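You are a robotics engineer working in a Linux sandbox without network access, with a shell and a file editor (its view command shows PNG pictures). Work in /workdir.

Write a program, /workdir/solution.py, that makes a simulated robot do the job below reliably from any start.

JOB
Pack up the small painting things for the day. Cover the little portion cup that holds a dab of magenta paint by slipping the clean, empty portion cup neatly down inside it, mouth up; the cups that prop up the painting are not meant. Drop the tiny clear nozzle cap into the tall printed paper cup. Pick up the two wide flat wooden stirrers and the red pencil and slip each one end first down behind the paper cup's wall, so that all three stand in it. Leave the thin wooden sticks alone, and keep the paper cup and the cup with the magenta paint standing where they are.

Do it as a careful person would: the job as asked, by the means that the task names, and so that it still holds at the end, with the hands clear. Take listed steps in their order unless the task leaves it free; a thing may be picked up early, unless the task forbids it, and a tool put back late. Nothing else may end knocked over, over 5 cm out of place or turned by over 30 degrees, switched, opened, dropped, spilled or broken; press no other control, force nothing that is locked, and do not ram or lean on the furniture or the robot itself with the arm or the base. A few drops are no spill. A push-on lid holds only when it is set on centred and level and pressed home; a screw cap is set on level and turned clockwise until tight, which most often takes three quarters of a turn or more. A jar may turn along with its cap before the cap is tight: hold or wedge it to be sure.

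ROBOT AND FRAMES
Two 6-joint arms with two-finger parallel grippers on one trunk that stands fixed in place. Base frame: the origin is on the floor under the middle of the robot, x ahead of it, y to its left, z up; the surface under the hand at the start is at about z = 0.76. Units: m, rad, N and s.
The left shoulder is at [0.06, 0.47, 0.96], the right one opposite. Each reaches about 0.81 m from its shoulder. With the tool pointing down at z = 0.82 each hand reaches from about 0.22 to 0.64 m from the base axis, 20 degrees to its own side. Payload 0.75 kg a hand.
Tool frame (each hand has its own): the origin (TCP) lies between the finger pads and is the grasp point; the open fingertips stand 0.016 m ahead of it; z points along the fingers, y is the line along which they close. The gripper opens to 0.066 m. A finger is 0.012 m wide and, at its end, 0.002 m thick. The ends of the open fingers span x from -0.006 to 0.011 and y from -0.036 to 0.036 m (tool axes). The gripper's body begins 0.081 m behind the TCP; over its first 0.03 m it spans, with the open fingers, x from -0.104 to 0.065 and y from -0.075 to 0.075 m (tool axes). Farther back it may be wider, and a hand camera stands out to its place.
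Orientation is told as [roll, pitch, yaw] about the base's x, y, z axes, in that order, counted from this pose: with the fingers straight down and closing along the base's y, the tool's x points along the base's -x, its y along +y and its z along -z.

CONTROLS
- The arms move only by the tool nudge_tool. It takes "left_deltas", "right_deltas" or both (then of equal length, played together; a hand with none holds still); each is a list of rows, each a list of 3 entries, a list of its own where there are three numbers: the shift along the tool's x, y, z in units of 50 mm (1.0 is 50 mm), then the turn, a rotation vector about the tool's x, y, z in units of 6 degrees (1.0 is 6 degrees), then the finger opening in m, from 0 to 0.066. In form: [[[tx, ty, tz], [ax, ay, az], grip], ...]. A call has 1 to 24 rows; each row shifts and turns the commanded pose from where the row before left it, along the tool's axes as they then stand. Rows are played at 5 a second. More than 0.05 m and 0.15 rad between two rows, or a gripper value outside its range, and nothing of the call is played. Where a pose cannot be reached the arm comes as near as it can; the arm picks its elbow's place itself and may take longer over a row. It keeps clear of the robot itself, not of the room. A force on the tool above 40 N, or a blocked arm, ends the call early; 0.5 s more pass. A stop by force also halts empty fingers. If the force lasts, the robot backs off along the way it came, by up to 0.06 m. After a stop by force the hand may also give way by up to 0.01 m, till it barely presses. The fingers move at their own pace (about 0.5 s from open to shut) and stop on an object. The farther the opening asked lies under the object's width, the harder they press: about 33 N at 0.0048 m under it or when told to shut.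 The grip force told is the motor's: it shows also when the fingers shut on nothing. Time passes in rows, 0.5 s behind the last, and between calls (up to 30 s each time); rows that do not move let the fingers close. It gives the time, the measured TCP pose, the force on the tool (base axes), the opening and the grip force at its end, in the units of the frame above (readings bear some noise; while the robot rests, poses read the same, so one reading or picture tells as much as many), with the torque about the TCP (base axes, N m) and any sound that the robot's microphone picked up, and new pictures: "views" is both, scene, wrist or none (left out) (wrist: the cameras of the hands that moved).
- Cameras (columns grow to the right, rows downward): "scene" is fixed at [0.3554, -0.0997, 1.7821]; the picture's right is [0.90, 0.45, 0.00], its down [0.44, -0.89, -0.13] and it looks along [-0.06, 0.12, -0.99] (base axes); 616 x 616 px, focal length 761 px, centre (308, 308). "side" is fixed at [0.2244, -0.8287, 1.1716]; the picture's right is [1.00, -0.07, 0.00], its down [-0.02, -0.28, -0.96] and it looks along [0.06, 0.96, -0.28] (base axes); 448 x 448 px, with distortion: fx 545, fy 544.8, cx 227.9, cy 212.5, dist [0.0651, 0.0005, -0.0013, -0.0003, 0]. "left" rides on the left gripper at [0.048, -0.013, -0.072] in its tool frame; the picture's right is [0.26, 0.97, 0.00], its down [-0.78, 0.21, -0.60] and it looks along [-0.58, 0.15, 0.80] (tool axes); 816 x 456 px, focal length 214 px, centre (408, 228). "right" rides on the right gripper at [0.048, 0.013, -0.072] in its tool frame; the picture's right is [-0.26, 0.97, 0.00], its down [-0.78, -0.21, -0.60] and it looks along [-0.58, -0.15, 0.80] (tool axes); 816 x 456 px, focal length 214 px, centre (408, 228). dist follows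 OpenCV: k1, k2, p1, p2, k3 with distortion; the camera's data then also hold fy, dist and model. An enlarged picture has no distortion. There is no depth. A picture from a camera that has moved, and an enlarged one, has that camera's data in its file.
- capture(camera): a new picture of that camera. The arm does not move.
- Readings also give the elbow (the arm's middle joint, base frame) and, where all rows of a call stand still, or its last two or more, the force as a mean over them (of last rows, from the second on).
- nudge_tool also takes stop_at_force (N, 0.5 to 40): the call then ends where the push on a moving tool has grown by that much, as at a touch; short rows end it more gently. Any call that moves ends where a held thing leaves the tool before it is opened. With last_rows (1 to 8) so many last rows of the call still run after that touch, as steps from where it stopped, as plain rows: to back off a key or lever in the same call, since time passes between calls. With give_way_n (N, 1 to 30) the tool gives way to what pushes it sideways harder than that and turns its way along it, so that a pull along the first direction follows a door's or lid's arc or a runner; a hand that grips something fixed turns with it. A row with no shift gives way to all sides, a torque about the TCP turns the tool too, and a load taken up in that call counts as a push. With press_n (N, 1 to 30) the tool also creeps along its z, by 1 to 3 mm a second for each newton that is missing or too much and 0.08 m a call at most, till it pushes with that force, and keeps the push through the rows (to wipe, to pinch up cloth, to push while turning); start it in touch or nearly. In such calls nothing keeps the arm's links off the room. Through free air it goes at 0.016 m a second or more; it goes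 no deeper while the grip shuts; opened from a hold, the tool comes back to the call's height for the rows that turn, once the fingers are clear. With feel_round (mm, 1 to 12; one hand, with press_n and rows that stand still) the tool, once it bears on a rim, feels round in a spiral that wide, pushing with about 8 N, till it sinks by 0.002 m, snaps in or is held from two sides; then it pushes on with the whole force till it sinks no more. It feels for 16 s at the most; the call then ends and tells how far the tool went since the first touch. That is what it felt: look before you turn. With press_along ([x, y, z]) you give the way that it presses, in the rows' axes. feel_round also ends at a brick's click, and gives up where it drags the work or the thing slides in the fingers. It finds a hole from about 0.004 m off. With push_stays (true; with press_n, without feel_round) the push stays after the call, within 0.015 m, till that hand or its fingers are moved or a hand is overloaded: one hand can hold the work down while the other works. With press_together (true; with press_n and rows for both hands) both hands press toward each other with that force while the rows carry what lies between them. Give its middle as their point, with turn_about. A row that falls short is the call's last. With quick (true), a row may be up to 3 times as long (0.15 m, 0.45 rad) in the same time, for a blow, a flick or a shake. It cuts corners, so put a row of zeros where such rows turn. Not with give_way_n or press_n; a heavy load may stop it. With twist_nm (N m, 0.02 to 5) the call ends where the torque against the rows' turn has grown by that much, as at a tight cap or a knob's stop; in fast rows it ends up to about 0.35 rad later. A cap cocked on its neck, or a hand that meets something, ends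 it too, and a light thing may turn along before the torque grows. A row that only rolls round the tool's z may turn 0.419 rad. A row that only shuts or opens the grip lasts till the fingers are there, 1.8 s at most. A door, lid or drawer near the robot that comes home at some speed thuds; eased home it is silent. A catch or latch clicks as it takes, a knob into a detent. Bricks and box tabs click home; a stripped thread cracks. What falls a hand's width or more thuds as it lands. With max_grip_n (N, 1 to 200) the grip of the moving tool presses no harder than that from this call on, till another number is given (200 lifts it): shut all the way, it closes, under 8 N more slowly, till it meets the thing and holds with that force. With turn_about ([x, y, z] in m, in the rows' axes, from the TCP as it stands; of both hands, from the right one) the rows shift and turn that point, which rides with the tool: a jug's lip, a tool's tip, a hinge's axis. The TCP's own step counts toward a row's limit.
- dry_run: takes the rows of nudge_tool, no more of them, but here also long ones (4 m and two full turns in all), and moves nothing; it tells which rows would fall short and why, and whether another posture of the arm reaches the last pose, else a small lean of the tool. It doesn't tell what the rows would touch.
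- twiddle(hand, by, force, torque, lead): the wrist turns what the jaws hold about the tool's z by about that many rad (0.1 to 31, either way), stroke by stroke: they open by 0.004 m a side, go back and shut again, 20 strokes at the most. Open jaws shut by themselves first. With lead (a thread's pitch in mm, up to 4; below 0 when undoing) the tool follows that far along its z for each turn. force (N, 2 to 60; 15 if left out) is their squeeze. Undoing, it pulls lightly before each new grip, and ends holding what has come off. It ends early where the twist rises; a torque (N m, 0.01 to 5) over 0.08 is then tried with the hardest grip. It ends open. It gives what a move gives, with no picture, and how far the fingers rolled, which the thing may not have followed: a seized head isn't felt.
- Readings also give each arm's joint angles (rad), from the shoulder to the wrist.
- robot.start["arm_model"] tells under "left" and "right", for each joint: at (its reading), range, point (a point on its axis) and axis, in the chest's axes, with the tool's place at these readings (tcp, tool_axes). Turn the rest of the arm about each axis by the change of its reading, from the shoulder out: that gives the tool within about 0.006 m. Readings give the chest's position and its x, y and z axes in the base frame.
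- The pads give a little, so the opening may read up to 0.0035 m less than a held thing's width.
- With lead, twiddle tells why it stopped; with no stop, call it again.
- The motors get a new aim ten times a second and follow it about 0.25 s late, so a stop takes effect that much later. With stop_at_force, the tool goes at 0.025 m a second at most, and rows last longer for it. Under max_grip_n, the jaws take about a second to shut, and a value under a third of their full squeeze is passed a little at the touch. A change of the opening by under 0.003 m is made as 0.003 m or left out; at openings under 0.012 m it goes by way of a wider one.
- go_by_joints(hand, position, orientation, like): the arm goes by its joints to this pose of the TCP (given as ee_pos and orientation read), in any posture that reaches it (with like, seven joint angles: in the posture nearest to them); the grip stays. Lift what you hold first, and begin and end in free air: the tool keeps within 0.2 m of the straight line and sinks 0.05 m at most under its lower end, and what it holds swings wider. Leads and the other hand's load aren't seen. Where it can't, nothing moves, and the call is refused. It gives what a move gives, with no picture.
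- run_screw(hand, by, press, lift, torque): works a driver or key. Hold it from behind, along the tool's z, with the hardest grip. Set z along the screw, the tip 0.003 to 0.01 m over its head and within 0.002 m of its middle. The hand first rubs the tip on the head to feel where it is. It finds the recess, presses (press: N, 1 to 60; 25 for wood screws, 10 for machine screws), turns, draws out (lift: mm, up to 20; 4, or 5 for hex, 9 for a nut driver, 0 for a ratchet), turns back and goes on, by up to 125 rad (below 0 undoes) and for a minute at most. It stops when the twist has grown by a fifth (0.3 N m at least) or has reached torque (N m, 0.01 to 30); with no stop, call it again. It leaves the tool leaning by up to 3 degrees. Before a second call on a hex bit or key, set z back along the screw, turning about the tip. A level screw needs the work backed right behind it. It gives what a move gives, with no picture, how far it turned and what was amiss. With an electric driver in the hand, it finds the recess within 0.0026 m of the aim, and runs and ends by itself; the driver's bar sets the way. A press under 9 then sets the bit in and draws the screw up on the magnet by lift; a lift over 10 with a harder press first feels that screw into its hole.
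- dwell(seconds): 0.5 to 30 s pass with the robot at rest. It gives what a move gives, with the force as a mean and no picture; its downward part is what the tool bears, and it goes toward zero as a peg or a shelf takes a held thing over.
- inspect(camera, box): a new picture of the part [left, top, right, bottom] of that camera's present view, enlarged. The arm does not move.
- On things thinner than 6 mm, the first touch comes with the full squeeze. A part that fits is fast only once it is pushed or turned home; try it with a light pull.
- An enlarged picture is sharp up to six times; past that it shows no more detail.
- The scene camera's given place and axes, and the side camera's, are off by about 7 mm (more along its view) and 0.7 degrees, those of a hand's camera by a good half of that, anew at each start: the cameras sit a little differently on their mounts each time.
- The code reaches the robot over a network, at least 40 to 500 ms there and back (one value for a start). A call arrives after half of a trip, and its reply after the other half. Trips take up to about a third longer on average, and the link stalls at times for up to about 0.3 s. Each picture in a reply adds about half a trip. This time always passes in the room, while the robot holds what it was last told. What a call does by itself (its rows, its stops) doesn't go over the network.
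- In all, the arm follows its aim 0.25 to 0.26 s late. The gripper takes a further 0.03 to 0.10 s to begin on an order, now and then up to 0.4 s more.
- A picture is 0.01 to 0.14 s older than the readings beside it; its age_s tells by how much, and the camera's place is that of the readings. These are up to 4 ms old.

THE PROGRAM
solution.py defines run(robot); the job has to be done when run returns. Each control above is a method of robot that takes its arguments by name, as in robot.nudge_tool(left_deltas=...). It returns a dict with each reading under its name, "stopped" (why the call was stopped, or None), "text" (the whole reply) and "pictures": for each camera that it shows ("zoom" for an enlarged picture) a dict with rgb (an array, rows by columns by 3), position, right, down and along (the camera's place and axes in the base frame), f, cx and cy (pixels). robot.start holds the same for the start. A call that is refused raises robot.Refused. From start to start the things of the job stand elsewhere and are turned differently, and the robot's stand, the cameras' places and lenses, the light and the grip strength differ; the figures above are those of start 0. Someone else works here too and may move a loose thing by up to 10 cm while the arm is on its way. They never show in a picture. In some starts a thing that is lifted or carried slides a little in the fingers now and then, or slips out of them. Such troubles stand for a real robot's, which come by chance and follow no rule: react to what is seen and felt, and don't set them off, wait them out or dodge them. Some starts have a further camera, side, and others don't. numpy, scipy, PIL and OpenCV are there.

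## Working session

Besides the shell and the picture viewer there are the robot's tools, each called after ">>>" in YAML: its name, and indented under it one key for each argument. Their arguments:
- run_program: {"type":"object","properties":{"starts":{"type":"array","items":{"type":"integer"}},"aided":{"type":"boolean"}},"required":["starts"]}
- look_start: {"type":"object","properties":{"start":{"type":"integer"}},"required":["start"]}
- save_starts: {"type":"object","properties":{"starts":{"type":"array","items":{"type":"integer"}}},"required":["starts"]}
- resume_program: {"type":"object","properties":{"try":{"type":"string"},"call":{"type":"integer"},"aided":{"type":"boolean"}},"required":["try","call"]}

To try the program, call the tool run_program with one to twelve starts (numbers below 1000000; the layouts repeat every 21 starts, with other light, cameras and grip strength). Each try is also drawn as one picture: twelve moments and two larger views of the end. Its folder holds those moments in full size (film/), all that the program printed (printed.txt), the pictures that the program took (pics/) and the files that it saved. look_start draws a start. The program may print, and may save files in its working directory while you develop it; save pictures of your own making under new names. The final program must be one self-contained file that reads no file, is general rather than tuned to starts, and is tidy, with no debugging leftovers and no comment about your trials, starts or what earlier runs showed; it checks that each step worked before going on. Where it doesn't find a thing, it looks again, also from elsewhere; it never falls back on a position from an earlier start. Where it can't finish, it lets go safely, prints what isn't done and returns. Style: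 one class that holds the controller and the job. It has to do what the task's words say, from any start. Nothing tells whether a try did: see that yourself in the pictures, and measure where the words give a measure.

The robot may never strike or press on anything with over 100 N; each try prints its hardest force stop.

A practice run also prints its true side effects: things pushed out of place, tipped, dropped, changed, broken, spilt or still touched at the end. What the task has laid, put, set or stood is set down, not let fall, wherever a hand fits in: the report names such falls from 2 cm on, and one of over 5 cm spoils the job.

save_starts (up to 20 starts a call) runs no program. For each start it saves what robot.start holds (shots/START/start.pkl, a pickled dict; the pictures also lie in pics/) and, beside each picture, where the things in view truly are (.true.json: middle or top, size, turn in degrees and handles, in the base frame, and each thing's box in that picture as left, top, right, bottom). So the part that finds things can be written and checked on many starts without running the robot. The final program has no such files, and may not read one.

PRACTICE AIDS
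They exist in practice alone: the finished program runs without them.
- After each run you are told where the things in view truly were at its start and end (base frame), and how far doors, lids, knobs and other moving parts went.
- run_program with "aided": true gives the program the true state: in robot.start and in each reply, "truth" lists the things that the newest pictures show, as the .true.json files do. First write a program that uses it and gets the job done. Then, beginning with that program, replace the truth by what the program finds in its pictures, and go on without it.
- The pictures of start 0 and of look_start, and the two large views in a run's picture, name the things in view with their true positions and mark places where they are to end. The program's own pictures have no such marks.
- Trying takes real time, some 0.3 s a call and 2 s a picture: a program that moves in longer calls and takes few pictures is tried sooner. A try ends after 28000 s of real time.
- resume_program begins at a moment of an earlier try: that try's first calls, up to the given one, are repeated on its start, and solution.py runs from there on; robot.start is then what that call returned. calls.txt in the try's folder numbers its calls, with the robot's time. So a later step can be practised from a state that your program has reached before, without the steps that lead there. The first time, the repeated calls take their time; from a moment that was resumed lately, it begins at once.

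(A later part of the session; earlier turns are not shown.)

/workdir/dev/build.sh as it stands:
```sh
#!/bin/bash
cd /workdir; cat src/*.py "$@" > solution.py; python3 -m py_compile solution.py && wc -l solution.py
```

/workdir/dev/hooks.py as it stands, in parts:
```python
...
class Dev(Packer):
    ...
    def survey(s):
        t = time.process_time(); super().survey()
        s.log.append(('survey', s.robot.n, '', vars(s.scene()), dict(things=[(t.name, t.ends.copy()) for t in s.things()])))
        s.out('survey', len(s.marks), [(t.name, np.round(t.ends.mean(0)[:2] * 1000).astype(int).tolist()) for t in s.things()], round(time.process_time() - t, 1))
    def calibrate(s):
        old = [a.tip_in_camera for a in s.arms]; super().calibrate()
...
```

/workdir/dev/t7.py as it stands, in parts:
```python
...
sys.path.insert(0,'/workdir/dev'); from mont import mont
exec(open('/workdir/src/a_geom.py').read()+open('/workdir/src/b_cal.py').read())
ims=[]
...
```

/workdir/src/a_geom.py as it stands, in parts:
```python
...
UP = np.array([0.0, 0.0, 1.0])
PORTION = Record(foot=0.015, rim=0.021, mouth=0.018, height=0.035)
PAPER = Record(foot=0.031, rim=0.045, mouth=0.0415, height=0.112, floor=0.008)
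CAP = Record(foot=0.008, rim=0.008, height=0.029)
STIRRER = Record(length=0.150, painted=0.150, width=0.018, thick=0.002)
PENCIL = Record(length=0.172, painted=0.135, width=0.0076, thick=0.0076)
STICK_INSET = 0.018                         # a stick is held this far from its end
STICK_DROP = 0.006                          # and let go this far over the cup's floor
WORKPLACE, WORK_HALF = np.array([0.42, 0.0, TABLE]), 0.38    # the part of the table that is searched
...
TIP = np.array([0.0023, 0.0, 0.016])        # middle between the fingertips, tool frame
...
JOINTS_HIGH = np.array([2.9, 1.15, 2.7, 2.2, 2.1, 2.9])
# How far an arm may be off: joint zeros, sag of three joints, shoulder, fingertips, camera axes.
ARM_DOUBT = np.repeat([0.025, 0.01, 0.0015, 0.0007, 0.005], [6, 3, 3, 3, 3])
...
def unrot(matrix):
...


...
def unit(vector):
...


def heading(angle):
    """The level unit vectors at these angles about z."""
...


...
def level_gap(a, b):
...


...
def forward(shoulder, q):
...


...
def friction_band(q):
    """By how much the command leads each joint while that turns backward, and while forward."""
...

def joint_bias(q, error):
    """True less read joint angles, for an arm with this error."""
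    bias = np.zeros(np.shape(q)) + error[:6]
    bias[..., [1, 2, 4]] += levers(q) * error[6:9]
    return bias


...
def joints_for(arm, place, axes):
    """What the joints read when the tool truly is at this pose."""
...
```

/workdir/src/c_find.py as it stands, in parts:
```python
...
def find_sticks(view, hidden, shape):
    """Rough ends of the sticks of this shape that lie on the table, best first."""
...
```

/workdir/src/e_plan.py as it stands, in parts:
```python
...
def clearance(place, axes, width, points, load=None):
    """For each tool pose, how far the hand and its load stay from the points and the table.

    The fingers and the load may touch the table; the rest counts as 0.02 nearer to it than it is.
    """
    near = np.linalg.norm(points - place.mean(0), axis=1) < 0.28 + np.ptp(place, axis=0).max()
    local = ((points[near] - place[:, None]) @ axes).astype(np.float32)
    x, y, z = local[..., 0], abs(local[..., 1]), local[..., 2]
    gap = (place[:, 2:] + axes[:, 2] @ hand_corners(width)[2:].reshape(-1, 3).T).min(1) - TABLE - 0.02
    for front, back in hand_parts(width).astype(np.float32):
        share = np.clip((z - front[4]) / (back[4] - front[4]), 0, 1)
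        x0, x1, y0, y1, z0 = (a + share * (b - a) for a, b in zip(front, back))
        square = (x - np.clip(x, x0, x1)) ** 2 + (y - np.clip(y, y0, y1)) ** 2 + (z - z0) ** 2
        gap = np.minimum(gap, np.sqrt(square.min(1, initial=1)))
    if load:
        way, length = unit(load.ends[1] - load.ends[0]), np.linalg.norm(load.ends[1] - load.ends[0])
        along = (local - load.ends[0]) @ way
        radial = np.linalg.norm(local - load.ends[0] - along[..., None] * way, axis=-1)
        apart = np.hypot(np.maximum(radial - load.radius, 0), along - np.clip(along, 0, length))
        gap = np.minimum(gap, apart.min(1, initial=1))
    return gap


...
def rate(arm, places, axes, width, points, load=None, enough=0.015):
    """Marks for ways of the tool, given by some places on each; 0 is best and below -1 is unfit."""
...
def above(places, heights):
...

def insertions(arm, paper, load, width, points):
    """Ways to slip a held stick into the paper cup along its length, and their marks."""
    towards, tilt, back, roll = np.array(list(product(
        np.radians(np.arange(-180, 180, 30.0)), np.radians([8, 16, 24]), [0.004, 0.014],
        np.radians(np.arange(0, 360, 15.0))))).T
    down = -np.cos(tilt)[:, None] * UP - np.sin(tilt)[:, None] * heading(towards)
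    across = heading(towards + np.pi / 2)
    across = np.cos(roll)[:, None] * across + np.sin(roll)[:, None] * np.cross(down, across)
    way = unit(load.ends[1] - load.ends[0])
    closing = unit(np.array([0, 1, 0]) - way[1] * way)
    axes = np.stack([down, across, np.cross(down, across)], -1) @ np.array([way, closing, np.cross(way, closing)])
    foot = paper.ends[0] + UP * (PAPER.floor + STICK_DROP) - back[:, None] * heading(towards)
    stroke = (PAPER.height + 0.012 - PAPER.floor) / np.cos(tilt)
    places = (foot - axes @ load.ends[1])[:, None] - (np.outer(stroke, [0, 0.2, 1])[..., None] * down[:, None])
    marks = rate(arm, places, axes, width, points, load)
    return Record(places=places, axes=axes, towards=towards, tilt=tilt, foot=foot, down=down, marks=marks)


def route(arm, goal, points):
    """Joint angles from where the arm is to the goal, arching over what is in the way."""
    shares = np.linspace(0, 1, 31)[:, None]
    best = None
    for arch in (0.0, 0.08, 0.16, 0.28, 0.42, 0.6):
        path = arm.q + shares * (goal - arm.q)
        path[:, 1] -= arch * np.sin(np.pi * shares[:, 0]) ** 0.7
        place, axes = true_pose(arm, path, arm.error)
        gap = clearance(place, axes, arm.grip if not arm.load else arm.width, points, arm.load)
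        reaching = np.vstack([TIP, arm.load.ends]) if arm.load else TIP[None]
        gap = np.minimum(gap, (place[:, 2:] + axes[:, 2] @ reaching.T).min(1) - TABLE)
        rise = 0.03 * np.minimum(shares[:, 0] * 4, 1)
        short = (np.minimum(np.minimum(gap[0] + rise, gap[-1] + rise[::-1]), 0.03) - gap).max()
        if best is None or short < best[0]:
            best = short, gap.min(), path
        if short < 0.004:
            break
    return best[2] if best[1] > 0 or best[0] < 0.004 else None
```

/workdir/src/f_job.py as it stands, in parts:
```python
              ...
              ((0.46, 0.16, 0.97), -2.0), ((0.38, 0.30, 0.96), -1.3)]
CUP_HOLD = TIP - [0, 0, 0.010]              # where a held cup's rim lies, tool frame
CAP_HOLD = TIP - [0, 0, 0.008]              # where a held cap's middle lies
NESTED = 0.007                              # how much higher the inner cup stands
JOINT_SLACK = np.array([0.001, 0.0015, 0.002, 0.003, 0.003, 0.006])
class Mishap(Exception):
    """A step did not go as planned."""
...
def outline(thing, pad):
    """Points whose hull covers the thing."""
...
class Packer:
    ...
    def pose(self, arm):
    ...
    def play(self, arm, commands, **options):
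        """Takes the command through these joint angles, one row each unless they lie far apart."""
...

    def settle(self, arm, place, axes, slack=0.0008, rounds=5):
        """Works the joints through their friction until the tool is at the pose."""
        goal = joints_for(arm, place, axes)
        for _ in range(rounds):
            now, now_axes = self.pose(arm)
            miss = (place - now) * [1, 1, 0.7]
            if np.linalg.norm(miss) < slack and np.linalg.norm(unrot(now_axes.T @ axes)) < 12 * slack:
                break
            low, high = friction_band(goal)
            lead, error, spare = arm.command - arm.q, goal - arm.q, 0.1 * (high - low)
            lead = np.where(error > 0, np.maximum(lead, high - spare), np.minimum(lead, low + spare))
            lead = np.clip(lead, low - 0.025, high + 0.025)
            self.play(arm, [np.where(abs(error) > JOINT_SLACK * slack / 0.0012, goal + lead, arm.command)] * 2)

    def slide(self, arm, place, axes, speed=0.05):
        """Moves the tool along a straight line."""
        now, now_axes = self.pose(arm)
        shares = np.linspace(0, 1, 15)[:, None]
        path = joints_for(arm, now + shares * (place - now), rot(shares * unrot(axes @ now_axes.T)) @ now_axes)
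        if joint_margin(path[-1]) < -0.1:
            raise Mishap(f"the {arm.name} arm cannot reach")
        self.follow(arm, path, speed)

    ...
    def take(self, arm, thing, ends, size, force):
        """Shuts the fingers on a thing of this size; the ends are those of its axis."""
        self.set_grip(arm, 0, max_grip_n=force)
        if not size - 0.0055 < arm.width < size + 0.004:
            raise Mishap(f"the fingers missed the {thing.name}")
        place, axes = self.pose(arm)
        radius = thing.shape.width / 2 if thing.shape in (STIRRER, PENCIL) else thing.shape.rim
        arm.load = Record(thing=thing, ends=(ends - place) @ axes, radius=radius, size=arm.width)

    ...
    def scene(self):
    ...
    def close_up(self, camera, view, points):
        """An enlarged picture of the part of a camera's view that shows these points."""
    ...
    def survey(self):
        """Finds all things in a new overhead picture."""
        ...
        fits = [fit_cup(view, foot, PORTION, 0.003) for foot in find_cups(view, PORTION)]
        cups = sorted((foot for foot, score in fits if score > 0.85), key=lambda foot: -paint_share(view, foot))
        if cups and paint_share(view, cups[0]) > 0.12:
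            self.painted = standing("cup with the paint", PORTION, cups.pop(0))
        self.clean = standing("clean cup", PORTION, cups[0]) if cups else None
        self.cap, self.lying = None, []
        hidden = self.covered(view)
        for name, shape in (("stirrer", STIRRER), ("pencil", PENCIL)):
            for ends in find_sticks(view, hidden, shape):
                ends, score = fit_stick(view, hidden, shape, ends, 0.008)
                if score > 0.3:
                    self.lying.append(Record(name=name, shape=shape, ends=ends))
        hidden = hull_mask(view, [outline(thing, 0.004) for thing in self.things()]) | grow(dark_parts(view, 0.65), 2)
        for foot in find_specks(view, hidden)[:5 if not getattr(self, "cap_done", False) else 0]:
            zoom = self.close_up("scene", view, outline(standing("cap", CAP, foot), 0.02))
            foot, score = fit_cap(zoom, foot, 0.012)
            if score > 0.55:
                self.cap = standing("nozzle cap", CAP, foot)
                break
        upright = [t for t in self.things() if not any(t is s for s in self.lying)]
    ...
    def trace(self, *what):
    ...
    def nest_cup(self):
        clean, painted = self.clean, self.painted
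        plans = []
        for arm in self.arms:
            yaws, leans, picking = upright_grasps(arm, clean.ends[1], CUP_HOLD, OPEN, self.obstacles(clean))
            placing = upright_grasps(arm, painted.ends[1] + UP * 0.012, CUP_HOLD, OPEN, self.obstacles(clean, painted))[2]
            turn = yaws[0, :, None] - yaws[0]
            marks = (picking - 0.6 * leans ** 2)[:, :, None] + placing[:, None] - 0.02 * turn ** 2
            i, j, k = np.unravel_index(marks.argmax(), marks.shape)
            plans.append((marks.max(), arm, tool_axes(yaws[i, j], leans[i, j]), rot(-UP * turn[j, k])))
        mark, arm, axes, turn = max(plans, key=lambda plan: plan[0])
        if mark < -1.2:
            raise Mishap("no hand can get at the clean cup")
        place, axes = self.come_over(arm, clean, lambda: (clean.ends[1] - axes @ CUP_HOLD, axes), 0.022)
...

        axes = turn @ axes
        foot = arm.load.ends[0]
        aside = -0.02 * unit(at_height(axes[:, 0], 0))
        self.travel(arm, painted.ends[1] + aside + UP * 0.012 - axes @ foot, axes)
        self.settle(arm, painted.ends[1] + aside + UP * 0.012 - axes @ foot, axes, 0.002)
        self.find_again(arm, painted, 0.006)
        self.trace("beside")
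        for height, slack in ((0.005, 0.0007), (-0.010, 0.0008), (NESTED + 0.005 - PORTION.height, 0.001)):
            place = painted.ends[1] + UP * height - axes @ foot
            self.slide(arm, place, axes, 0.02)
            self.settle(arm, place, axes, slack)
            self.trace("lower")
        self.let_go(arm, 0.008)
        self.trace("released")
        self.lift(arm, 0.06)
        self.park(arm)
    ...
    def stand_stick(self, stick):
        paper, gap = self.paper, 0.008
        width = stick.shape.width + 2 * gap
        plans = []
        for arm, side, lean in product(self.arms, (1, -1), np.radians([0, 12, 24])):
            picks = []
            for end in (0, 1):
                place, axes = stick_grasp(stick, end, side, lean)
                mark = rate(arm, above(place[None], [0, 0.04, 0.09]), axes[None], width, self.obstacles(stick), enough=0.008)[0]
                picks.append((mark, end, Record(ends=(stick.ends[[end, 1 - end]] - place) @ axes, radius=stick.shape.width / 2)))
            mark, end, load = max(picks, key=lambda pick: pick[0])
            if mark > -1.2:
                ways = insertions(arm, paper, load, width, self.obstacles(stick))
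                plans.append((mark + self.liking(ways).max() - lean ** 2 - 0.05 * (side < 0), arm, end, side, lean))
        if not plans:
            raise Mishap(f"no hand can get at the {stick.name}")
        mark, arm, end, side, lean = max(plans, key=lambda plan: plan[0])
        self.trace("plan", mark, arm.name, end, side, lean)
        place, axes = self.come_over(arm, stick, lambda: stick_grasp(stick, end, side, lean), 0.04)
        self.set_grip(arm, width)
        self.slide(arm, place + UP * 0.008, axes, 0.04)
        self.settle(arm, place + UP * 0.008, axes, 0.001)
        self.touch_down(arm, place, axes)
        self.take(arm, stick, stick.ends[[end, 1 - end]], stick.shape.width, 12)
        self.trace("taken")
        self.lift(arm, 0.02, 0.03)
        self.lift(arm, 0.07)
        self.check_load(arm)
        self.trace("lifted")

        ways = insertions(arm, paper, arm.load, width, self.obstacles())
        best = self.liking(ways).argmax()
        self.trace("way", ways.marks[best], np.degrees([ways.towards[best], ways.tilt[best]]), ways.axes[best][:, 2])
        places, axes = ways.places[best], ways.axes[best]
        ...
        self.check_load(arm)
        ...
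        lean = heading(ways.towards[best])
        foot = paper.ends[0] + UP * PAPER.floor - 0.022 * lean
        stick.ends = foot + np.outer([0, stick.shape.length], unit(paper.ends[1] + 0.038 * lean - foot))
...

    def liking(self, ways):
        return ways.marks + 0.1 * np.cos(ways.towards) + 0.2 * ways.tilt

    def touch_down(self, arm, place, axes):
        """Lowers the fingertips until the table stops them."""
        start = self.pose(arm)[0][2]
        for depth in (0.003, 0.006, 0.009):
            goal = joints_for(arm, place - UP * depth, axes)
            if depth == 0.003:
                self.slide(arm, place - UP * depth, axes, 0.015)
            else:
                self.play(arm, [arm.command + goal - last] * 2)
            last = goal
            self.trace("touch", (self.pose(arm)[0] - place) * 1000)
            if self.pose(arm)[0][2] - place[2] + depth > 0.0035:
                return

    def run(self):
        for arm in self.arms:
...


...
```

View /workdir/dev/v.png

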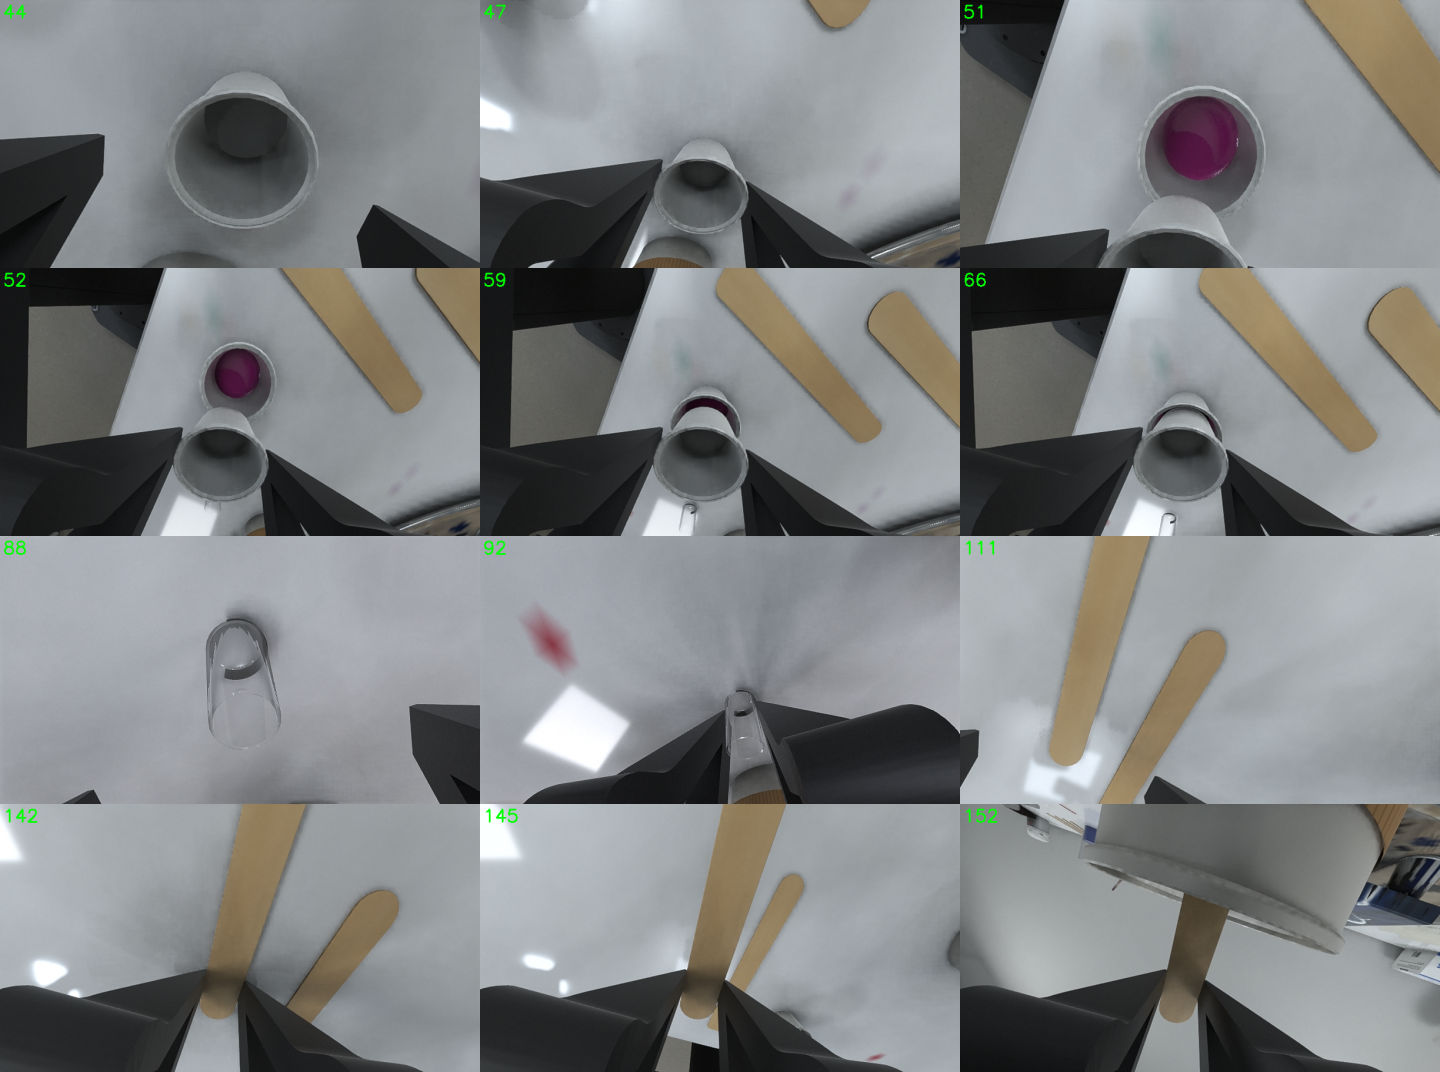

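```bash
cd /workdir; sed -n 64,67p runs/007_start0/calls.txt | cut -c1-150; cat > solution.py <<'E'
import numpy as np
def run(robot):
    def go(rows,tag,**k):
        r=robot.nudge_tool(left_deltas=rows,views='wrist',**k)
        t=[(x['centre'],x['yaw'],x['tilt']) for x in r['truth'] if x['name']=='clean portion cup']
        print(tag,r['left_ee_pos'][2],r['left_width'],r['left_ft_force'][2],str(r['stopped'])[:30],t); return r
    Z=[0,0,0]
    go([[Z,Z,0.056]]*2,'open')
    for k in range(7):
        robot.nudge_tool(left_deltas=[[Z,Z,0]]*3,max_grip_n=4)
        robot.nudge_tool(left_deltas=[[[0,0,-0.1],Z,0]]*4+[[Z,[0,0,1],0]]+[[Z,Z,0]]*2+[[[0,0,0.1],Z,0]]*4+[[Z,Z,0]])
        go([[Z,Z,0.056]]*2,f'turn{k}')
    robot.nudge_tool(left_deltas=[[[0,0,-0.2],Z,0.056]]*4+[[Z,Z,0.036]]*3+[[[0,0,0.1],Z,0.036]]*5)
    for k in range(9): go([[[0,0,0.05],Z,0.036]]*1+[[Z,Z,0.036]]*2,f'press{k}')
    go([[[0,0,-0.2],Z,0.036]]*6,'up')
E
```

```text
64 123.2 s nudge_tool
65 124.4 s nudge_tool
66 124.7 s inspect
67 127.2 s nudge_tool
```

>>> resume_program:
  try: "007_start0"
  call: 65
  aided: true

```text
start 0: the program ran to its end; ended at 215 s after 33 calls; force stops 0; side effects: portion cup tipped; portion cup was pushed out of place; picture: runs/008_start0/film.png
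truly, at the start (base frame, m): clean portion cup middle [0.395, 0.032, 0.777], turned 85.0 degrees; clean portion cup middle [0.289, 0.059, 0.777], turned -141.0 degrees; nozzle cap middle [0.334, -0.04, 0.775], turned 0.0 degrees; paper cup middle [0.425, -0.057, 0.816], turned 87.0 degrees; wide stirrer middle [0.405, 0.16, 0.761], turned -177.0 degrees; wide stirrer middle [0.332, 0.117, 0.761], turned -3.0 degrees; pencil middle [0.391, -0.196, 0.764], turned -132.0 degrees; small riser cup middle [0.629, 0.103, 0.78], turned -90.0 degrees; small riser cup middle [0.626, -0.045, 0.78], turned -90.0 degrees
truly, at the end (base frame, m): clean portion cup middle [0.263, 0.046, 0.777], turned 50.0 degrees; clean portion cup middle [0.312, 0.083, 0.777], turned -53.0 degrees; nozzle cap middle [0.334, -0.04, 0.775], turned 0.0 degrees; paper cup middle [0.425, -0.057, 0.816], turned 87.0 degrees; wide stirrer middle [0.405, 0.16, 0.761], turned -177.0 degrees; wide stirrer middle [0.332, 0.117, 0.761], turned -3.0 degrees; pencil middle [0.391, -0.196, 0.764], turned -132.0 degrees; small riser cup middle [0.629, 0.103, 0.78], turned -90.0 degrees; lid middle [0.55, -0.45, 0.842], turned -90.0 degrees; small riser cup middle [0.626, -0.045, 0.78], turned -90.0 degrees; black paint tub middle [0.55, -0.45, 0.803], turned -90.0 degrees
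open 0.8205 0.056 -6.5 None [([0.288, 0.058, 0.799], 84.0, 1), ([0.288, 0.058, 0.777], -142.0, 0)]
turn0 0.8372 0.056 1.0 None [([0.286, 0.063, 0.805], 70.0, 36), ([0.288, 0.06, 0.777], -141.0, 0)]
turn1 0.8371 0.056 0.0 None [([0.263, 0.046, 0.777], 50.0, 82), ([0.312, 0.083, 0.777], -53.0, 0)]
turn2 0.8374 0.056 0.2 None [([0.263, 0.046, 0.777], 50.0, 82), ([0.312, 0.083, 0.777], -53.0, 0)]
turn3 0.8368 0.0556 -1.2 None [([0.263, 0.046, 0.777], 50.0, 82), ([0.312, 0.083, 0.777], -53.0, 0)]
turn4 0.8361 0.056 0.4 None [([0.263, 0.046, 0.777], 50.0, 82), ([0.312, 0.083, 0.777], -53.0, 0)]
turn5 0.8374 0.0556 -0.2 None [([0.263, 0.046, 0.777], 50.0, 82), ([0.312, 0.083, 0.777], -53.0, 0)]
turn6 0.839 0.056 0.3 None [([0.263, 0.046, 0.777], 50.0, 82), ([0.312, 0.083, 0.777], -53.0, 0)]
press0 0.8518 0.0372 6.1 None [([0.263, 0.046, 0.777], 50.0, 82), ([0.312, 0.083, 0.777], -53.0, 0)]
press1 0.849 0.0372 6.6 None [([0.263, 0.046, 0.777], 50.0, 82), ([0.312, 0.083, 0.777], -53.0, 0)]
press2 0.8458 0.0372 5.8 None [([0.263, 0.046, 0.777], 50.0, 82), ([0.312, 0.083, 0.777], -53.0, 0)]
press3 0.843 0.0372 4.7 None [([0.263, 0.046, 0.777], 50.0, 82), ([0.312, 0.083, 0.777], -53.0, 0)]
press4 0.8385 0.0372 3.5 None [([0.263, 0.046, 0.777], 50.0, 82), ([0.312, 0.083, 0.777], -53.0, 0)]
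press5 0.8375 0.0372 4.0 None [([0.263, 0.046, 0.777], 50.0, 82), ([0.312, 0.083, 0.777], -53.0, 0)]
press6 0.8344 0.0372 4.6 None [([0.263, 0.046, 0.777], 50.0, 82), ([0.312, 0.083, 0.777], -53.0, 0)]
press7 0.8324 0.0372 5.4 None [([0.263, 0.046, 0.777], 50.0, 82), ([0.312, 0.083, 0.777], -53.0, 0)]
press8 0.8283 0.0372 5.1 None [([0.263, 0.046, 0.777], 50.0, 82), ([0.312, 0.083, 0.777], -53.0, 0)]
up 0.8695 0.0372 -9.9 None [([0.263, 0.046, 0.777], 50.0, 82), ([0.312, 0.083, 0.777], -53.0, 0)]
```

```bash
cd /workdir; cat > solution.py <<'E'
import numpy as np
def run(robot):
    def go(rows,tag,**k):
        r=robot.nudge_tool(left_deltas=rows,views='wrist',**k)
        t=[(x['centre'],x['yaw'],x['tilt']) for x in r['truth'] if x['name']=='clean portion cup']
        print(tag,r['left_ee_pos'][2],r['left_width'],r['left_ft_force'][2],str(r['stopped'])[:30],t); return r
    Z=[0,0,0]
    go([[Z,Z,0.056]]*2,'open')
    for k in range(6):
        go([[Z,[0,0,0.4*(k>0)],0.056]]+[[Z,Z,0]]*3+[[Z,[0,0,0.5],0]]*2+[[Z,Z,0]]*2+[[Z,Z,0.056]]*2,f'turn{k}',max_grip_n=4)
    r=robot.nudge_tool(left_deltas=[[[0,0,-0.2],Z,0.056]]*4+[[Z,Z,0.036]]*3+[[[0,0,0.1],Z,0.036]]*4)
    for k in range(9): go([[[0,0,0.06],Z,0.036]]*1+[[Z,Z,0.036]]*2,f'press{k}')
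    go([[[0,0,-0.2],Z,0.036]]*6,'up')
E
```

```text
(no output)
```

>>> resume_program:
  try: "007_start0"
  call: 65
  aided: true

```text
start 0: the program ran to its end; ended at 172 s after 18 calls; force stops 0; side effects: none; picture: runs/009_start0/film.png
truly, at the start (base frame, m): clean portion cup middle [0.395, 0.032, 0.777], turned 85.0 degrees; clean portion cup middle [0.289, 0.059, 0.777], turned -141.0 degrees; nozzle cap middle [0.334, -0.04, 0.775], turned 0.0 degrees; paper cup middle [0.425, -0.057, 0.816], turned 87.0 degrees; wide stirrer middle [0.405, 0.16, 0.761], turned -177.0 degrees; wide stirrer middle [0.332, 0.117, 0.761], turned -3.0 degrees; pencil middle [0.391, -0.196, 0.764], turned -132.0 degrees; small riser cup middle [0.629, 0.103, 0.78], turned -90.0 degrees; small riser cup middle [0.626, -0.045, 0.78], turned -90.0 degrees
truly, at the end (base frame, m): clean portion cup middle [0.289, 0.059, 0.799], turned 51.0 degrees; clean portion cup middle [0.289, 0.059, 0.777], turned -146.0 degrees; nozzle cap middle [0.334, -0.04, 0.775], turned 0.0 degrees; paper cup middle [0.425, -0.057, 0.816], turned 87.0 degrees; wide stirrer middle [0.405, 0.16, 0.761], turned -177.0 degrees; wide stirrer middle [0.332, 0.117, 0.761], turned -3.0 degrees; pencil middle [0.391, -0.196, 0.764], turned -132.0 degrees; small riser cup middle [0.629, 0.103, 0.78], turned -90.0 degrees; lid middle [0.55, -0.45, 0.842], turned -90.0 degrees; small riser cup middle [0.626, -0.045, 0.78], turned -90.0 degrees; black paint tub middle [0.55, -0.45, 0.803], turned -90.0 degrees
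open 0.8205 0.056 -6.5 None [([0.288, 0.058, 0.799], 84.0, 1), ([0.288, 0.058, 0.777], -142.0, 0)]
turn0 0.8218 0.056 -4.2 None [([0.288, 0.058, 0.799], 78.0, 1), ([0.289, 0.058, 0.777], -143.0, 0)]
turn1 0.822 0.0564 -4.5 None [([0.288, 0.059, 0.799], 74.0, 2), ([0.289, 0.059, 0.777], -143.0, 0)]
turn2 0.822 0.0556 -4.9 None [([0.288, 0.059, 0.799], 67.0, 2), ([0.289, 0.06, 0.777], -143.0, 0)]
turn3 0.8228 0.056 -2.7 None [([0.289, 0.06, 0.799], 62.0, 1), ([0.289, 0.06, 0.777], -145.0, 0)]
turn4 0.8235 0.0556 -4.7 None [([0.288, 0.06, 0.799], 57.0, 0), ([0.288, 0.06, 0.777], -145.0, 0)]
turn5 0.8243 0.056 -5.0 None [([0.288, 0.06, 0.799], 51.0, 0), ([0.288, 0.06, 0.777], -145.0, 0)]
press0 0.8544 0.0372 5.3 None [([0.288, 0.06, 0.799], 51.0, 0), ([0.288, 0.06, 0.777], -145.0, 0)]
press1 0.8515 0.0372 4.1 None [([0.288, 0.06, 0.799], 51.0, 0), ([0.288, 0.06, 0.777], -145.0, 0)]
press2 0.8491 0.0372 6.2 None [([0.288, 0.06, 0.799], 51.0, 0), ([0.288, 0.06, 0.777], -145.0, 0)]
press3 0.8462 0.0372 5.3 None [([0.288, 0.06, 0.799], 51.0, 0), ([0.288, 0.06, 0.777], -145.0, 0)]
press4 0.8435 0.0372 7.0 None [([0.288, 0.06, 0.799], 51.0, 0), ([0.288, 0.06, 0.777], -145.0, 0)]
press5 0.8405 0.0372 6.8 None [([0.288, 0.06, 0.799], 51.0, 0), ([0.288, 0.06, 0.777], -145.0, 0)]
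press6 0.8364 0.0372 5.6 None [([0.288, 0.06, 0.799], 51.0, 0), ([0.288, 0.06, 0.777], -145.0, 0)]
press7 0.8326 0.0372 3.8 None [([0.288, 0.06, 0.799], 51.0, 0), ([0.288, 0.06, 0.777], -145.0, 0)]
press8 0.8321 0.0372 6.3 None [([0.289, 0.06, 0.799], 51.0, 0), ([0.289, 0.06, 0.777], -145.0, 0)]
up 0.8695 0.0372 -8.5 None [([0.289, 0.059, 0.799], 51.0, 0), ([0.289, 0.059, 0.777], -146.0, 0)]
```

```bash
cd /workdir; cat > solution.py <<'E'
import numpy as np
def run(robot):
    def go(rows,tag,**k):
        r=robot.nudge_tool(left_deltas=rows,views='wrist',**k)
        t=[(x['centre'],x['tilt']) for x in r['truth'] if x['name']=='clean portion cup']
        print(tag,r['left_ee_pos'][2],r['left_ft_force'][2],str(r['stopped'])[:30],t); return r
    Z=[0,0,0]
    for k in range(6): go([[[0,0,0.04],Z,0.036]]*1+[[Z,Z,0.036]]*2,f'press{k}')
    go([[[0,0,-0.2],Z,0.036]]*6,'up')
E
```

```text
(no output)
```

>>> resume_program:
  try: "009_start0"
  call: 82
  aided: true

```text
start 0: the program ran to its end; ended at 181 s after 7 calls; force stops 0; side effects: portion cup tipped; portion cup tipped; portion cup was pushed out of place; picture: runs/010_start0/film.png
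truly, at the start (base frame, m): clean portion cup middle [0.395, 0.032, 0.777], turned 85.0 degrees; clean portion cup middle [0.289, 0.059, 0.777], turned -141.0 degrees; nozzle cap middle [0.334, -0.04, 0.775], turned 0.0 degrees; paper cup middle [0.425, -0.057, 0.816], turned 87.0 degrees; wide stirrer middle [0.405, 0.16, 0.761], turned -177.0 degrees; wide stirrer middle [0.332, 0.117, 0.761], turned -3.0 degrees; pencil middle [0.391, -0.196, 0.764], turned -132.0 degrees; small riser cup middle [0.629, 0.103, 0.78], turned -90.0 degrees; small riser cup middle [0.626, -0.045, 0.78], turned -90.0 degrees
truly, at the end (base frame, m): clean portion cup middle [0.31, 0.096, 0.777], turned -23.0 degrees; clean portion cup middle [0.276, 0.014, 0.777], turned -168.0 degrees; nozzle cap middle [0.334, -0.04, 0.775], turned 0.0 degrees; paper cup middle [0.425, -0.057, 0.816], turned 87.0 degrees; wide stirrer middle [0.407, 0.164, 0.761], turned 179.0 degrees; wide stirrer middle [0.332, 0.147, 0.761], turned -27.0 degrees; pencil middle [0.391, -0.196, 0.764], turned -132.0 degrees; small riser cup middle [0.629, 0.103, 0.78], turned -90.0 degrees; lid middle [0.55, -0.45, 0.842], turned -90.0 degrees; small riser cup middle [0.626, -0.045, 0.78], turned -90.0 degrees; black paint tub middle [0.55, -0.45, 0.803], turned -90.0 degrees
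press0 0.8318 8.8 None [([0.289, 0.059, 0.799], 0), ([0.289, 0.059, 0.777], 0)]
press1 0.8319 11.2 None [([0.289, 0.059, 0.799], 0), ([0.289, 0.059, 0.777], 0)]
press2 0.8315 14.6 None [([0.289, 0.058, 0.798], 0), ([0.289, 0.058, 0.777], 0)]
press3 0.8314 14.4 None [([0.29, 0.057, 0.798], 0), ([0.29, 0.057, 0.777], 0)]
press4 0.8262 4.1 None [([0.298, 0.055, 0.788], 65), ([0.311, 0.035, 0.779], 73)]
press5 0.8177 4.4 None [([0.31, 0.096, 0.777], 81), ([0.276, 0.014, 0.777], 81)]
up 0.8567 -8.1 None [([0.31, 0.096, 0.777], 81), ([0.276, 0.014, 0.777], 81)]
```

```bash
cd /workdir; python3 - <<'E'
def sub(p,a,b,new):
    s=open(p).read(); i=s.index(a); j=s.index(b,i); open(p,'w').write(s[:i]+new+s[j:])
def rep(p,a,b):
    s=open(p).read(); assert a in s,a; open(p,'w').write(s.replace(a,b))
G,P,J='src/a_geom.py','src/e_plan.py','src/f_job.py'
rep(G,'floor=0.008','floor=0.003'); rep(G,'STICK_DROP = 0.006 ','STICK_DROP = 0.008 ')
rep(J,'NESTED = 0.007 ','NESTED = 0.022 '); rep(J,'CUP_HOLD = TIP - [0, 0, 0.010]','CUP_HOLD = TIP - [0, 0, 0.012]')
rep(J,'painted.ends[1] + UP * 0.012, CUP_HOLD','painted.ends[1] + UP * NESTED, CUP_HOLD')
rep(J,'((0.005, 0.0007), (-0.010, 0.0008), (NESTED + 0.005 - PORTION.height, 0.001))','((0.005, 0.0007), (NESTED + 0.0025 - PORTION.height, 0.0015))')
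rep(G,'''def joint_bias(''','''def correction(q, goal, forward_last):
    """Turns of those few joints that bring the tool nearest to its pose at the goal.

    A joint that has to turn back through its friction lands less exactly, so it may be left out.
    """
    place, axes = forward(np.zeros(3), np.vstack([q, q + 1e-4 * np.eye(6), goal]))
    shifts = np.hstack([(place[1:] - place[0]) * [1, 1, 0.6], 0.08 * unrot(axes[1:] @ axes[0].T)])
    slopes, wanted = shifts[:6].T / 1e-4, shifts[6]
    best = np.linalg.norm(wanted) ** 2, np.zeros(6)
    for chosen in list(product([False, True], repeat=6))[1:]:
        turns = np.linalg.lstsq(slopes * chosen, wanted, rcond=1e-3)[0] * chosen
        scatter = np.where((turns > 0) == forward_last, 0.0007, REVERSAL_SCATTER) * chosen
        miss = ((slopes @ turns - wanted) ** 2).sum() + ((slopes * scatter) ** 2).sum()
        best = min(best, (miss, turns), key=lambda option: option[0])
    return best[1]


def joint_bias(''')
rep(G,'''# How far an arm''','''REVERSAL_SCATTER = np.array([0.0015, 0.005, 0.003, 0.002, 0.002, 0.003])
# How far an arm''')
sub(J,'    def settle(','    def slide(','''    def settle(self, arm, place, axes, slack):
        """Works the joints through their friction until the tool is at the pose."""
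        goal = joints_for(arm, place, axes)
        low, high = friction_band(goal)
        for _ in range(5):
            now, now_axes = self.pose(arm)
            lead = arm.command - arm.q
            turns = correction(arm.q, goal, lead > (low + high) / 2)
            miss = np.r_[(place - now) * [1, 1, 0.6], 0.08 * unrot(now_axes.T @ axes)]
            if np.linalg.norm(miss) < slack or not turns.any():
                break
            spare = 0.12 * (high - low)
            lead = np.where(turns > 0, np.maximum(lead, high - spare), np.minimum(lead, low + spare))
            lead = np.clip(lead, low - 0.02, high + 0.02)
            self.play(arm, [np.where(turns != 0, arm.q + turns + lead, arm.command)] * 2)

''')
sub(J,'    def touch_down(','    def run(self)','''    def touch_down(self, arm, place, axes):
        """Lowers the fingertips in small steps until the table stops them, and eases off."""
        self.slide(arm, place, axes, 0.015)
        step = joints_for(arm, place - UP * 0.002, axes) - joints_for(arm, place, axes)
        self.trace("touch0", (self.pose(arm)[0] - place) * 1000)
        for _ in range(5):
            before = self.pose(arm)[0][2]
            self.play(arm, [arm.command + step] * 2)
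            self.trace("touch", (self.pose(arm)[0] - place) * 1000)
            if before - self.pose(arm)[0][2] < 0.0005:
                self.play(arm, [arm.command - 1.5 * step])
                return
        raise Mishap("the fingertips did not meet the table")

''')
rep(J,'stick.shape.width, 12)','stick.shape.width, 18)')
rep(J,'''        radius = thing.shape.width / 2 if thing.shape in (STIRRER, PENCIL) else thing.shape.rim
        arm.load = Record(thing=thing, ends=(ends - place) @ axes, radius=radius, size=arm.width)''','''        arm.load = Record(thing=thing, shape=thing.shape, ends=(ends - place) @ axes, size=arm.width)''')
rep(J,'radius=stick.shape.width / 2)))','shape=stick.shape)))')
sub(P,'    if load:\n','    return gap\n','''    if load:
        way, length = unit(load.ends[1] - load.ends[0]), np.linalg.norm(load.ends[1] - load.ends[0])
        side = unit(np.array([0, 1, 0]) - way[1] * way)
        offset = abs((local - load.ends.mean(0)) @ np.array([way, side, np.cross(way, side)]).T)
        apart = np.linalg.norm(np.maximum(offset - np.array([length, load.shape.width, load.shape.thick]) / 2, 0), axis=-1)
        gap = np.minimum(gap, apart.min(1, initial=1) * 1.5)
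''')
rep(G,'mouth=0.018, height=0.035)','mouth=0.018, height=0.035, width=0.042, thick=0.042)')
rep(G,'rim=0.008, height=0.029)','rim=0.008, height=0.029, width=0.016, thick=0.016)')
sub(P,'def insertions(','    down = -np.cos','''def insertions(arm, paper, load, width, points):
    """Ways to lower a held stick into the paper cup, leaning to its wall, and their marks."""
    towards, tilt, out, roll = np.array(list(product(
        np.radians(np.arange(-180, 180, 20.0)), np.radians([6, 11, 16]), [0.0, 0.007, 0.014],
        np.radians(np.arange(0, 360, 15.0))))).T
''')
sub(P,'    foot = paper.ends[0] + UP * (PAPER.floor + STICK_DROP)','\n\ndef route','''    foot = paper.ends[0] + UP * (PAPER.floor + STICK_DROP) + out[:, None] * heading(towards)
    places = above(foot - axes @ load.ends[1], [0, 0.025, PAPER.height + 0.004])
    marks = rate(arm, places, axes, width, points, load)
    marks += 0.06 * np.cos(towards) + 0.5 * tilt + 8 * out - 0.3
    return Record(places=places, axes=axes, towards=towards, tilt=tilt, foot=foot, down=down, marks=marks)
''')
sub(J,'    def liking(','    def touch_down','')
rep(J,'self.liking(ways)','ways.marks')
rep(J,"np.degrees([ways.towards[best], ways.tilt[best]]),","np.degrees([ways.towards[best], ways.tilt[best]]), (ways.foot[best] - paper.ends[0]) * 1000,")
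rep(J,'foot = paper.ends[0] + UP * PAPER.floor - 0.022 * lean','foot = ways.foot[best] - UP * STICK_DROP')
rep(J,'''            for ends in find_sticks(view, hidden, shape):
''','''            for ends in find_sticks(view, hidden, shape):
                if level_gap(ends.mean(0), self.paper.ends[0]) < PAPER.foot:
                    continue
''')
H='dev/hooks.py'
rep(H,"s.out('STOPPED', r['text'][-400:])","s.out('STOPPED', r['stopped'])")
rep(H,"        t = time.process_time(); super().survey()\n","""        t = time.process_time(); super().survey()
        if getattr(s, 'cap_done', False):
            v = s.close_up('scene', s.scene(), outline(s.paper, 0.035)); s.log.append(('cupzoom', s.robot.n, '', vars(v), dict(paper=s.paper.ends, truth=s.truth)))
""")
E
dev/build.sh dev/hooks.py
```

```text
1303 solution.py
Traceback (most recent call last):
  File "<stdin>", line 97, in <module>
  File "<stdin>", line 4, in rep
AssertionError: s.out('STOPPED', r['text'][-400:])
```

>>> run_program:
  starts: [1,2,3,4,6,8]
  aided: true

```text
start 1: the program ran to its end; ended at 389 s after 178 calls; force stops 0; side effects: none; picture: runs/011_start1/film.png
truly, at the start (base frame, m): clean portion cup middle [0.506, 0.09, 0.777], turned 102.0 degrees; clean portion cup middle [0.401, 0.095, 0.777], turned 145.0 degrees; nozzle cap middle [0.368, -0.089, 0.775], turned 111.0 degrees; paper cup middle [0.506, -0.004, 0.816], turned 7.0 degrees; wide stirrer middle [0.484, 0.214, 0.761], turned 12.0 degrees; wide stirrer middle [0.44, 0.17, 0.761], turned 0.0 degrees; pencil middle [0.498, -0.12, 0.764], turned -154.0 degrees
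truly, at the end (base frame, m): clean portion cup middle [0.595, 0.117, 0.777], turned 106.0 degrees; clean portion cup middle [0.401, 0.095, 0.777], turned 145.0 degrees; nozzle cap middle [0.506, -0.009, 0.773], turned -6.0 degrees; paper cup middle [0.506, -0.004, 0.816], turned 7.0 degrees; wide stirrer middle [0.479, -0.004, 0.839], turned 1.0 degrees; wide stirrer middle [0.513, -0.028, 0.835], turned 68.0 degrees; pencil middle [0.538, -0.001, 0.849], turned -7.0 degrees; lid middle [0.65, -0.4, 0.842], turned -90.0 degrees
the clean cup is not where it was

start 2: the program ran to its end; ended at 383 s after 187 calls; force stops 0; side effects: none; picture: runs/011_start2/film.png
truly, at the start (base frame, m): clean portion cup middle [0.409, 0.037, 0.777], turned 22.0 degrees; clean portion cup middle [0.288, 0.05, 0.777], turned 72.0 degrees; nozzle cap middle [0.323, -0.015, 0.775], turned -6.0 degrees; paper cup middle [0.42, -0.06, 0.816], turned -90.0 degrees; wide stirrer middle [0.402, 0.176, 0.761], turned 16.0 degrees; wide stirrer middle [0.34, 0.12, 0.761], turned 0.0 degrees; pencil middle [0.378, -0.191, 0.764], turned 179.0 degrees; small riser cup middle [0.629, 0.103, 0.78], turned -90.0 degrees
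truly, at the end (base frame, m): clean portion cup middle [0.288, 0.05, 0.799], turned 22.0 degrees; clean portion cup middle [0.288, 0.05, 0.777], turned 72.0 degrees; nozzle cap middle [0.414, -0.053, 0.772], turned 75.0 degrees; paper cup middle [0.42, -0.06, 0.816], turned -90.0 degrees; wide stirrer middle [0.417, -0.043, 0.831], turned -104.0 degrees; wide stirrer middle [0.443, -0.076, 0.836], turned -5.0 degrees; pencil middle [0.387, -0.054, 0.85], turned 153.0 degrees; lid middle [0.55, -0.45, 0.842], turned -90.0 degrees; black paint tub middle [0.55, -0.45, 0.803], turned -90.0 degrees

start 3: the program ran to its end; ended at 353 s after 180 calls; force stops 0; side effects: none; picture: runs/011_start3/film.png
truly, at the start (base frame, m): clean portion cup middle [0.5, 0.05, 0.777], turned -90.0 degrees; clean portion cup middle [0.428, 0.055, 0.777], turned 123.0 degrees; nozzle cap middle [0.374, -0.011, 0.775], turned -110.0 degrees; paper cup middle [0.52, -0.06, 0.816], turned -90.0 degrees; wide stirrer middle [0.506, 0.188, 0.761], turned -21.0 degrees; wide stirrer middle [0.433, 0.126, 0.761], turned 170.0 degrees; pencil middle [0.491, -0.172, 0.764], turned -12.0 degrees
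truly, at the end (base frame, m): clean portion cup middle [0.427, 0.055, 0.799], turned -96.0 degrees; clean portion cup middle [0.428, 0.055, 0.777], turned 125.0 degrees; nozzle cap middle [0.531, -0.053, 0.78], turned -76.0 degrees; paper cup middle [0.521, -0.061, 0.816], turned -91.0 degrees; wide stirrer middle [0.495, -0.061, 0.836], turned -32.0 degrees; wide stirrer middle [0.496, -0.046, 0.837], turned 162.0 degrees; pencil middle [0.503, -0.065, 0.84], turned 3.0 degrees; lid middle [0.65, -0.45, 0.842], turned -90.0 degrees

start 4: the program ran to its end; ended at 385 s after 186 calls; force stops 0; side effects: none; picture: runs/011_start4/film.png
truly, at the start (base frame, m): clean portion cup middle [0.432, 0.032, 0.777], turned 34.0 degrees; clean portion cup middle [0.35, 0.04, 0.777], turned -90.0 degrees; nozzle cap middle [0.35, -0.124, 0.775], turned -96.0 degrees; paper cup middle [0.454, -0.079, 0.816], turned 180.0 degrees; wide stirrer middle [0.45, 0.17, 0.761], turned 0.0 degrees; wide stirrer middle [0.394, 0.133, 0.761], turned -11.0 degrees; pencil middle [0.454, -0.168, 0.764], turned 20.0 degrees
truly, at the end (base frame, m): clean portion cup middle [0.35, 0.04, 0.799], turned 33.0 degrees; clean portion cup middle [0.35, 0.04, 0.777], turned -90.0 degrees; nozzle cap middle [0.451, -0.075, 0.772], turned 164.0 degrees; paper cup middle [0.456, -0.078, 0.816], turned 179.0 degrees; wide stirrer middle [0.458, -0.104, 0.835], turned 61.0 degrees; wide stirrer middle [0.48, -0.079, 0.838], turned -57.0 degrees; pencil middle [0.483, -0.09, 0.847], turned 142.0 degrees; lid middle [0.6, -0.45, 0.842], turned -90.0 degrees; black paint tub middle [0.6, -0.45, 0.803], turned -90.0 degrees

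start 6: the program ran to its end; ended at 359 s after 188 calls; force stops 0; side effects: none; picture: runs/011_start6/film.png
truly, at the start (base frame, m): clean portion cup middle [0.442, -0.007, 0.777], turned -54.0 degrees; clean portion cup middle [0.337, 0.005, 0.777], turned 97.0 degrees; nozzle cap middle [0.295, -0.18, 0.775], turned -62.0 degrees; paper cup middle [0.421, -0.106, 0.816], turned 6.0 degrees; wide stirrer middle [0.43, 0.136, 0.761], turned 177.0 degrees; wide stirrer middle [0.39, 0.07, 0.761], turned 0.0 degrees; pencil middle [0.461, -0.22, 0.764], turned 25.0 degrees; lid middle [0.6, -0.5, 0.842], turned -90.0 degrees; small riser cup middle [0.676, -0.095, 0.78], turned -90.0 degrees; stir stick middle [0.741, -0.27, 0.824], turned -99.0 degrees
truly, at the end (base frame, m): clean portion cup middle [0.337, 0.006, 0.799], turned -56.0 degrees; clean portion cup middle [0.337, 0.006, 0.777], turned 97.0 degrees; nozzle cap middle [0.412, -0.109, 0.773], turned -24.0 degrees; paper cup middle [0.42, -0.106, 0.816], turned 6.0 degrees; wide stirrer middle [0.438, -0.091, 0.833], turned -97.0 degrees; wide stirrer middle [0.39, 0.07, 0.761], turned 0.0 degrees; pencil middle [0.445, -0.122, 0.848], turned -15.0 degrees; lid middle [0.6, -0.5, 0.842], turned -90.0 degrees; black paint tub middle [0.6, -0.5, 0.803], turned -90.0 degrees
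the left arm stopped: stopped in row 9 (left hand): the held thing left the tool; the commanded pose is now the measured one

start 8: the program ran to its end; ended at 284 s after 149 calls; force stops 0; side effects: none; picture: runs/011_start8/film.png
truly, at the start (base frame, m): clean portion cup middle [0.46, 0.039, 0.777], turned 37.0 degrees; clean portion cup middle [0.333, 0.06, 0.777], turned -8.0 degrees; nozzle cap middle [0.322, -0.161, 0.775], turned 153.0 degrees; paper cup middle [0.47, -0.06, 0.816], turned -90.0 degrees; wide stirrer middle [0.448, 0.19, 0.761], turned 165.0 degrees; wide stirrer middle [0.39, 0.12, 0.761], turned 0.0 degrees; pencil middle [0.45, -0.19, 0.764], turned -90.0 degrees
truly, at the end (base frame, m): clean portion cup middle [0.333, 0.06, 0.799], turned 32.0 degrees; clean portion cup middle [0.333, 0.059, 0.777], turned -8.0 degrees; nozzle cap middle [0.478, -0.059, 0.772], turned -108.0 degrees; paper cup middle [0.47, -0.06, 0.816], turned -90.0 degrees; wide stirrer middle [0.447, 0.194, 0.761], turned 164.0 degrees; wide stirrer middle [0.482, -0.035, 0.851], turned 45.0 degrees; pencil middle [0.45, -0.19, 0.764], turned -90.0 degrees; lid middle [0.6, -0.45, 0.842], turned -90.0 degrees; black paint tub middle [0.6, -0.45, 0.803], turned -90.0 degrees
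the left arm stopped: stopped in row 5 (left hand): the held thing left the tool; the commanded pose is now the measured one
Traceback (most recent call last):
  File "solution.py", line 1301, in run
    try: d.run()
         ~~~~~^^
  File "solution.py", line 1240, in run
    self.stand_stick([s for s in self.lying if s.shape is step][0])
                     ~~~~~~~~~~~~~~~~~~~~~~~~~~~~~~~~~~~~~~~~~~^^^
IndexError: list index out of range
```

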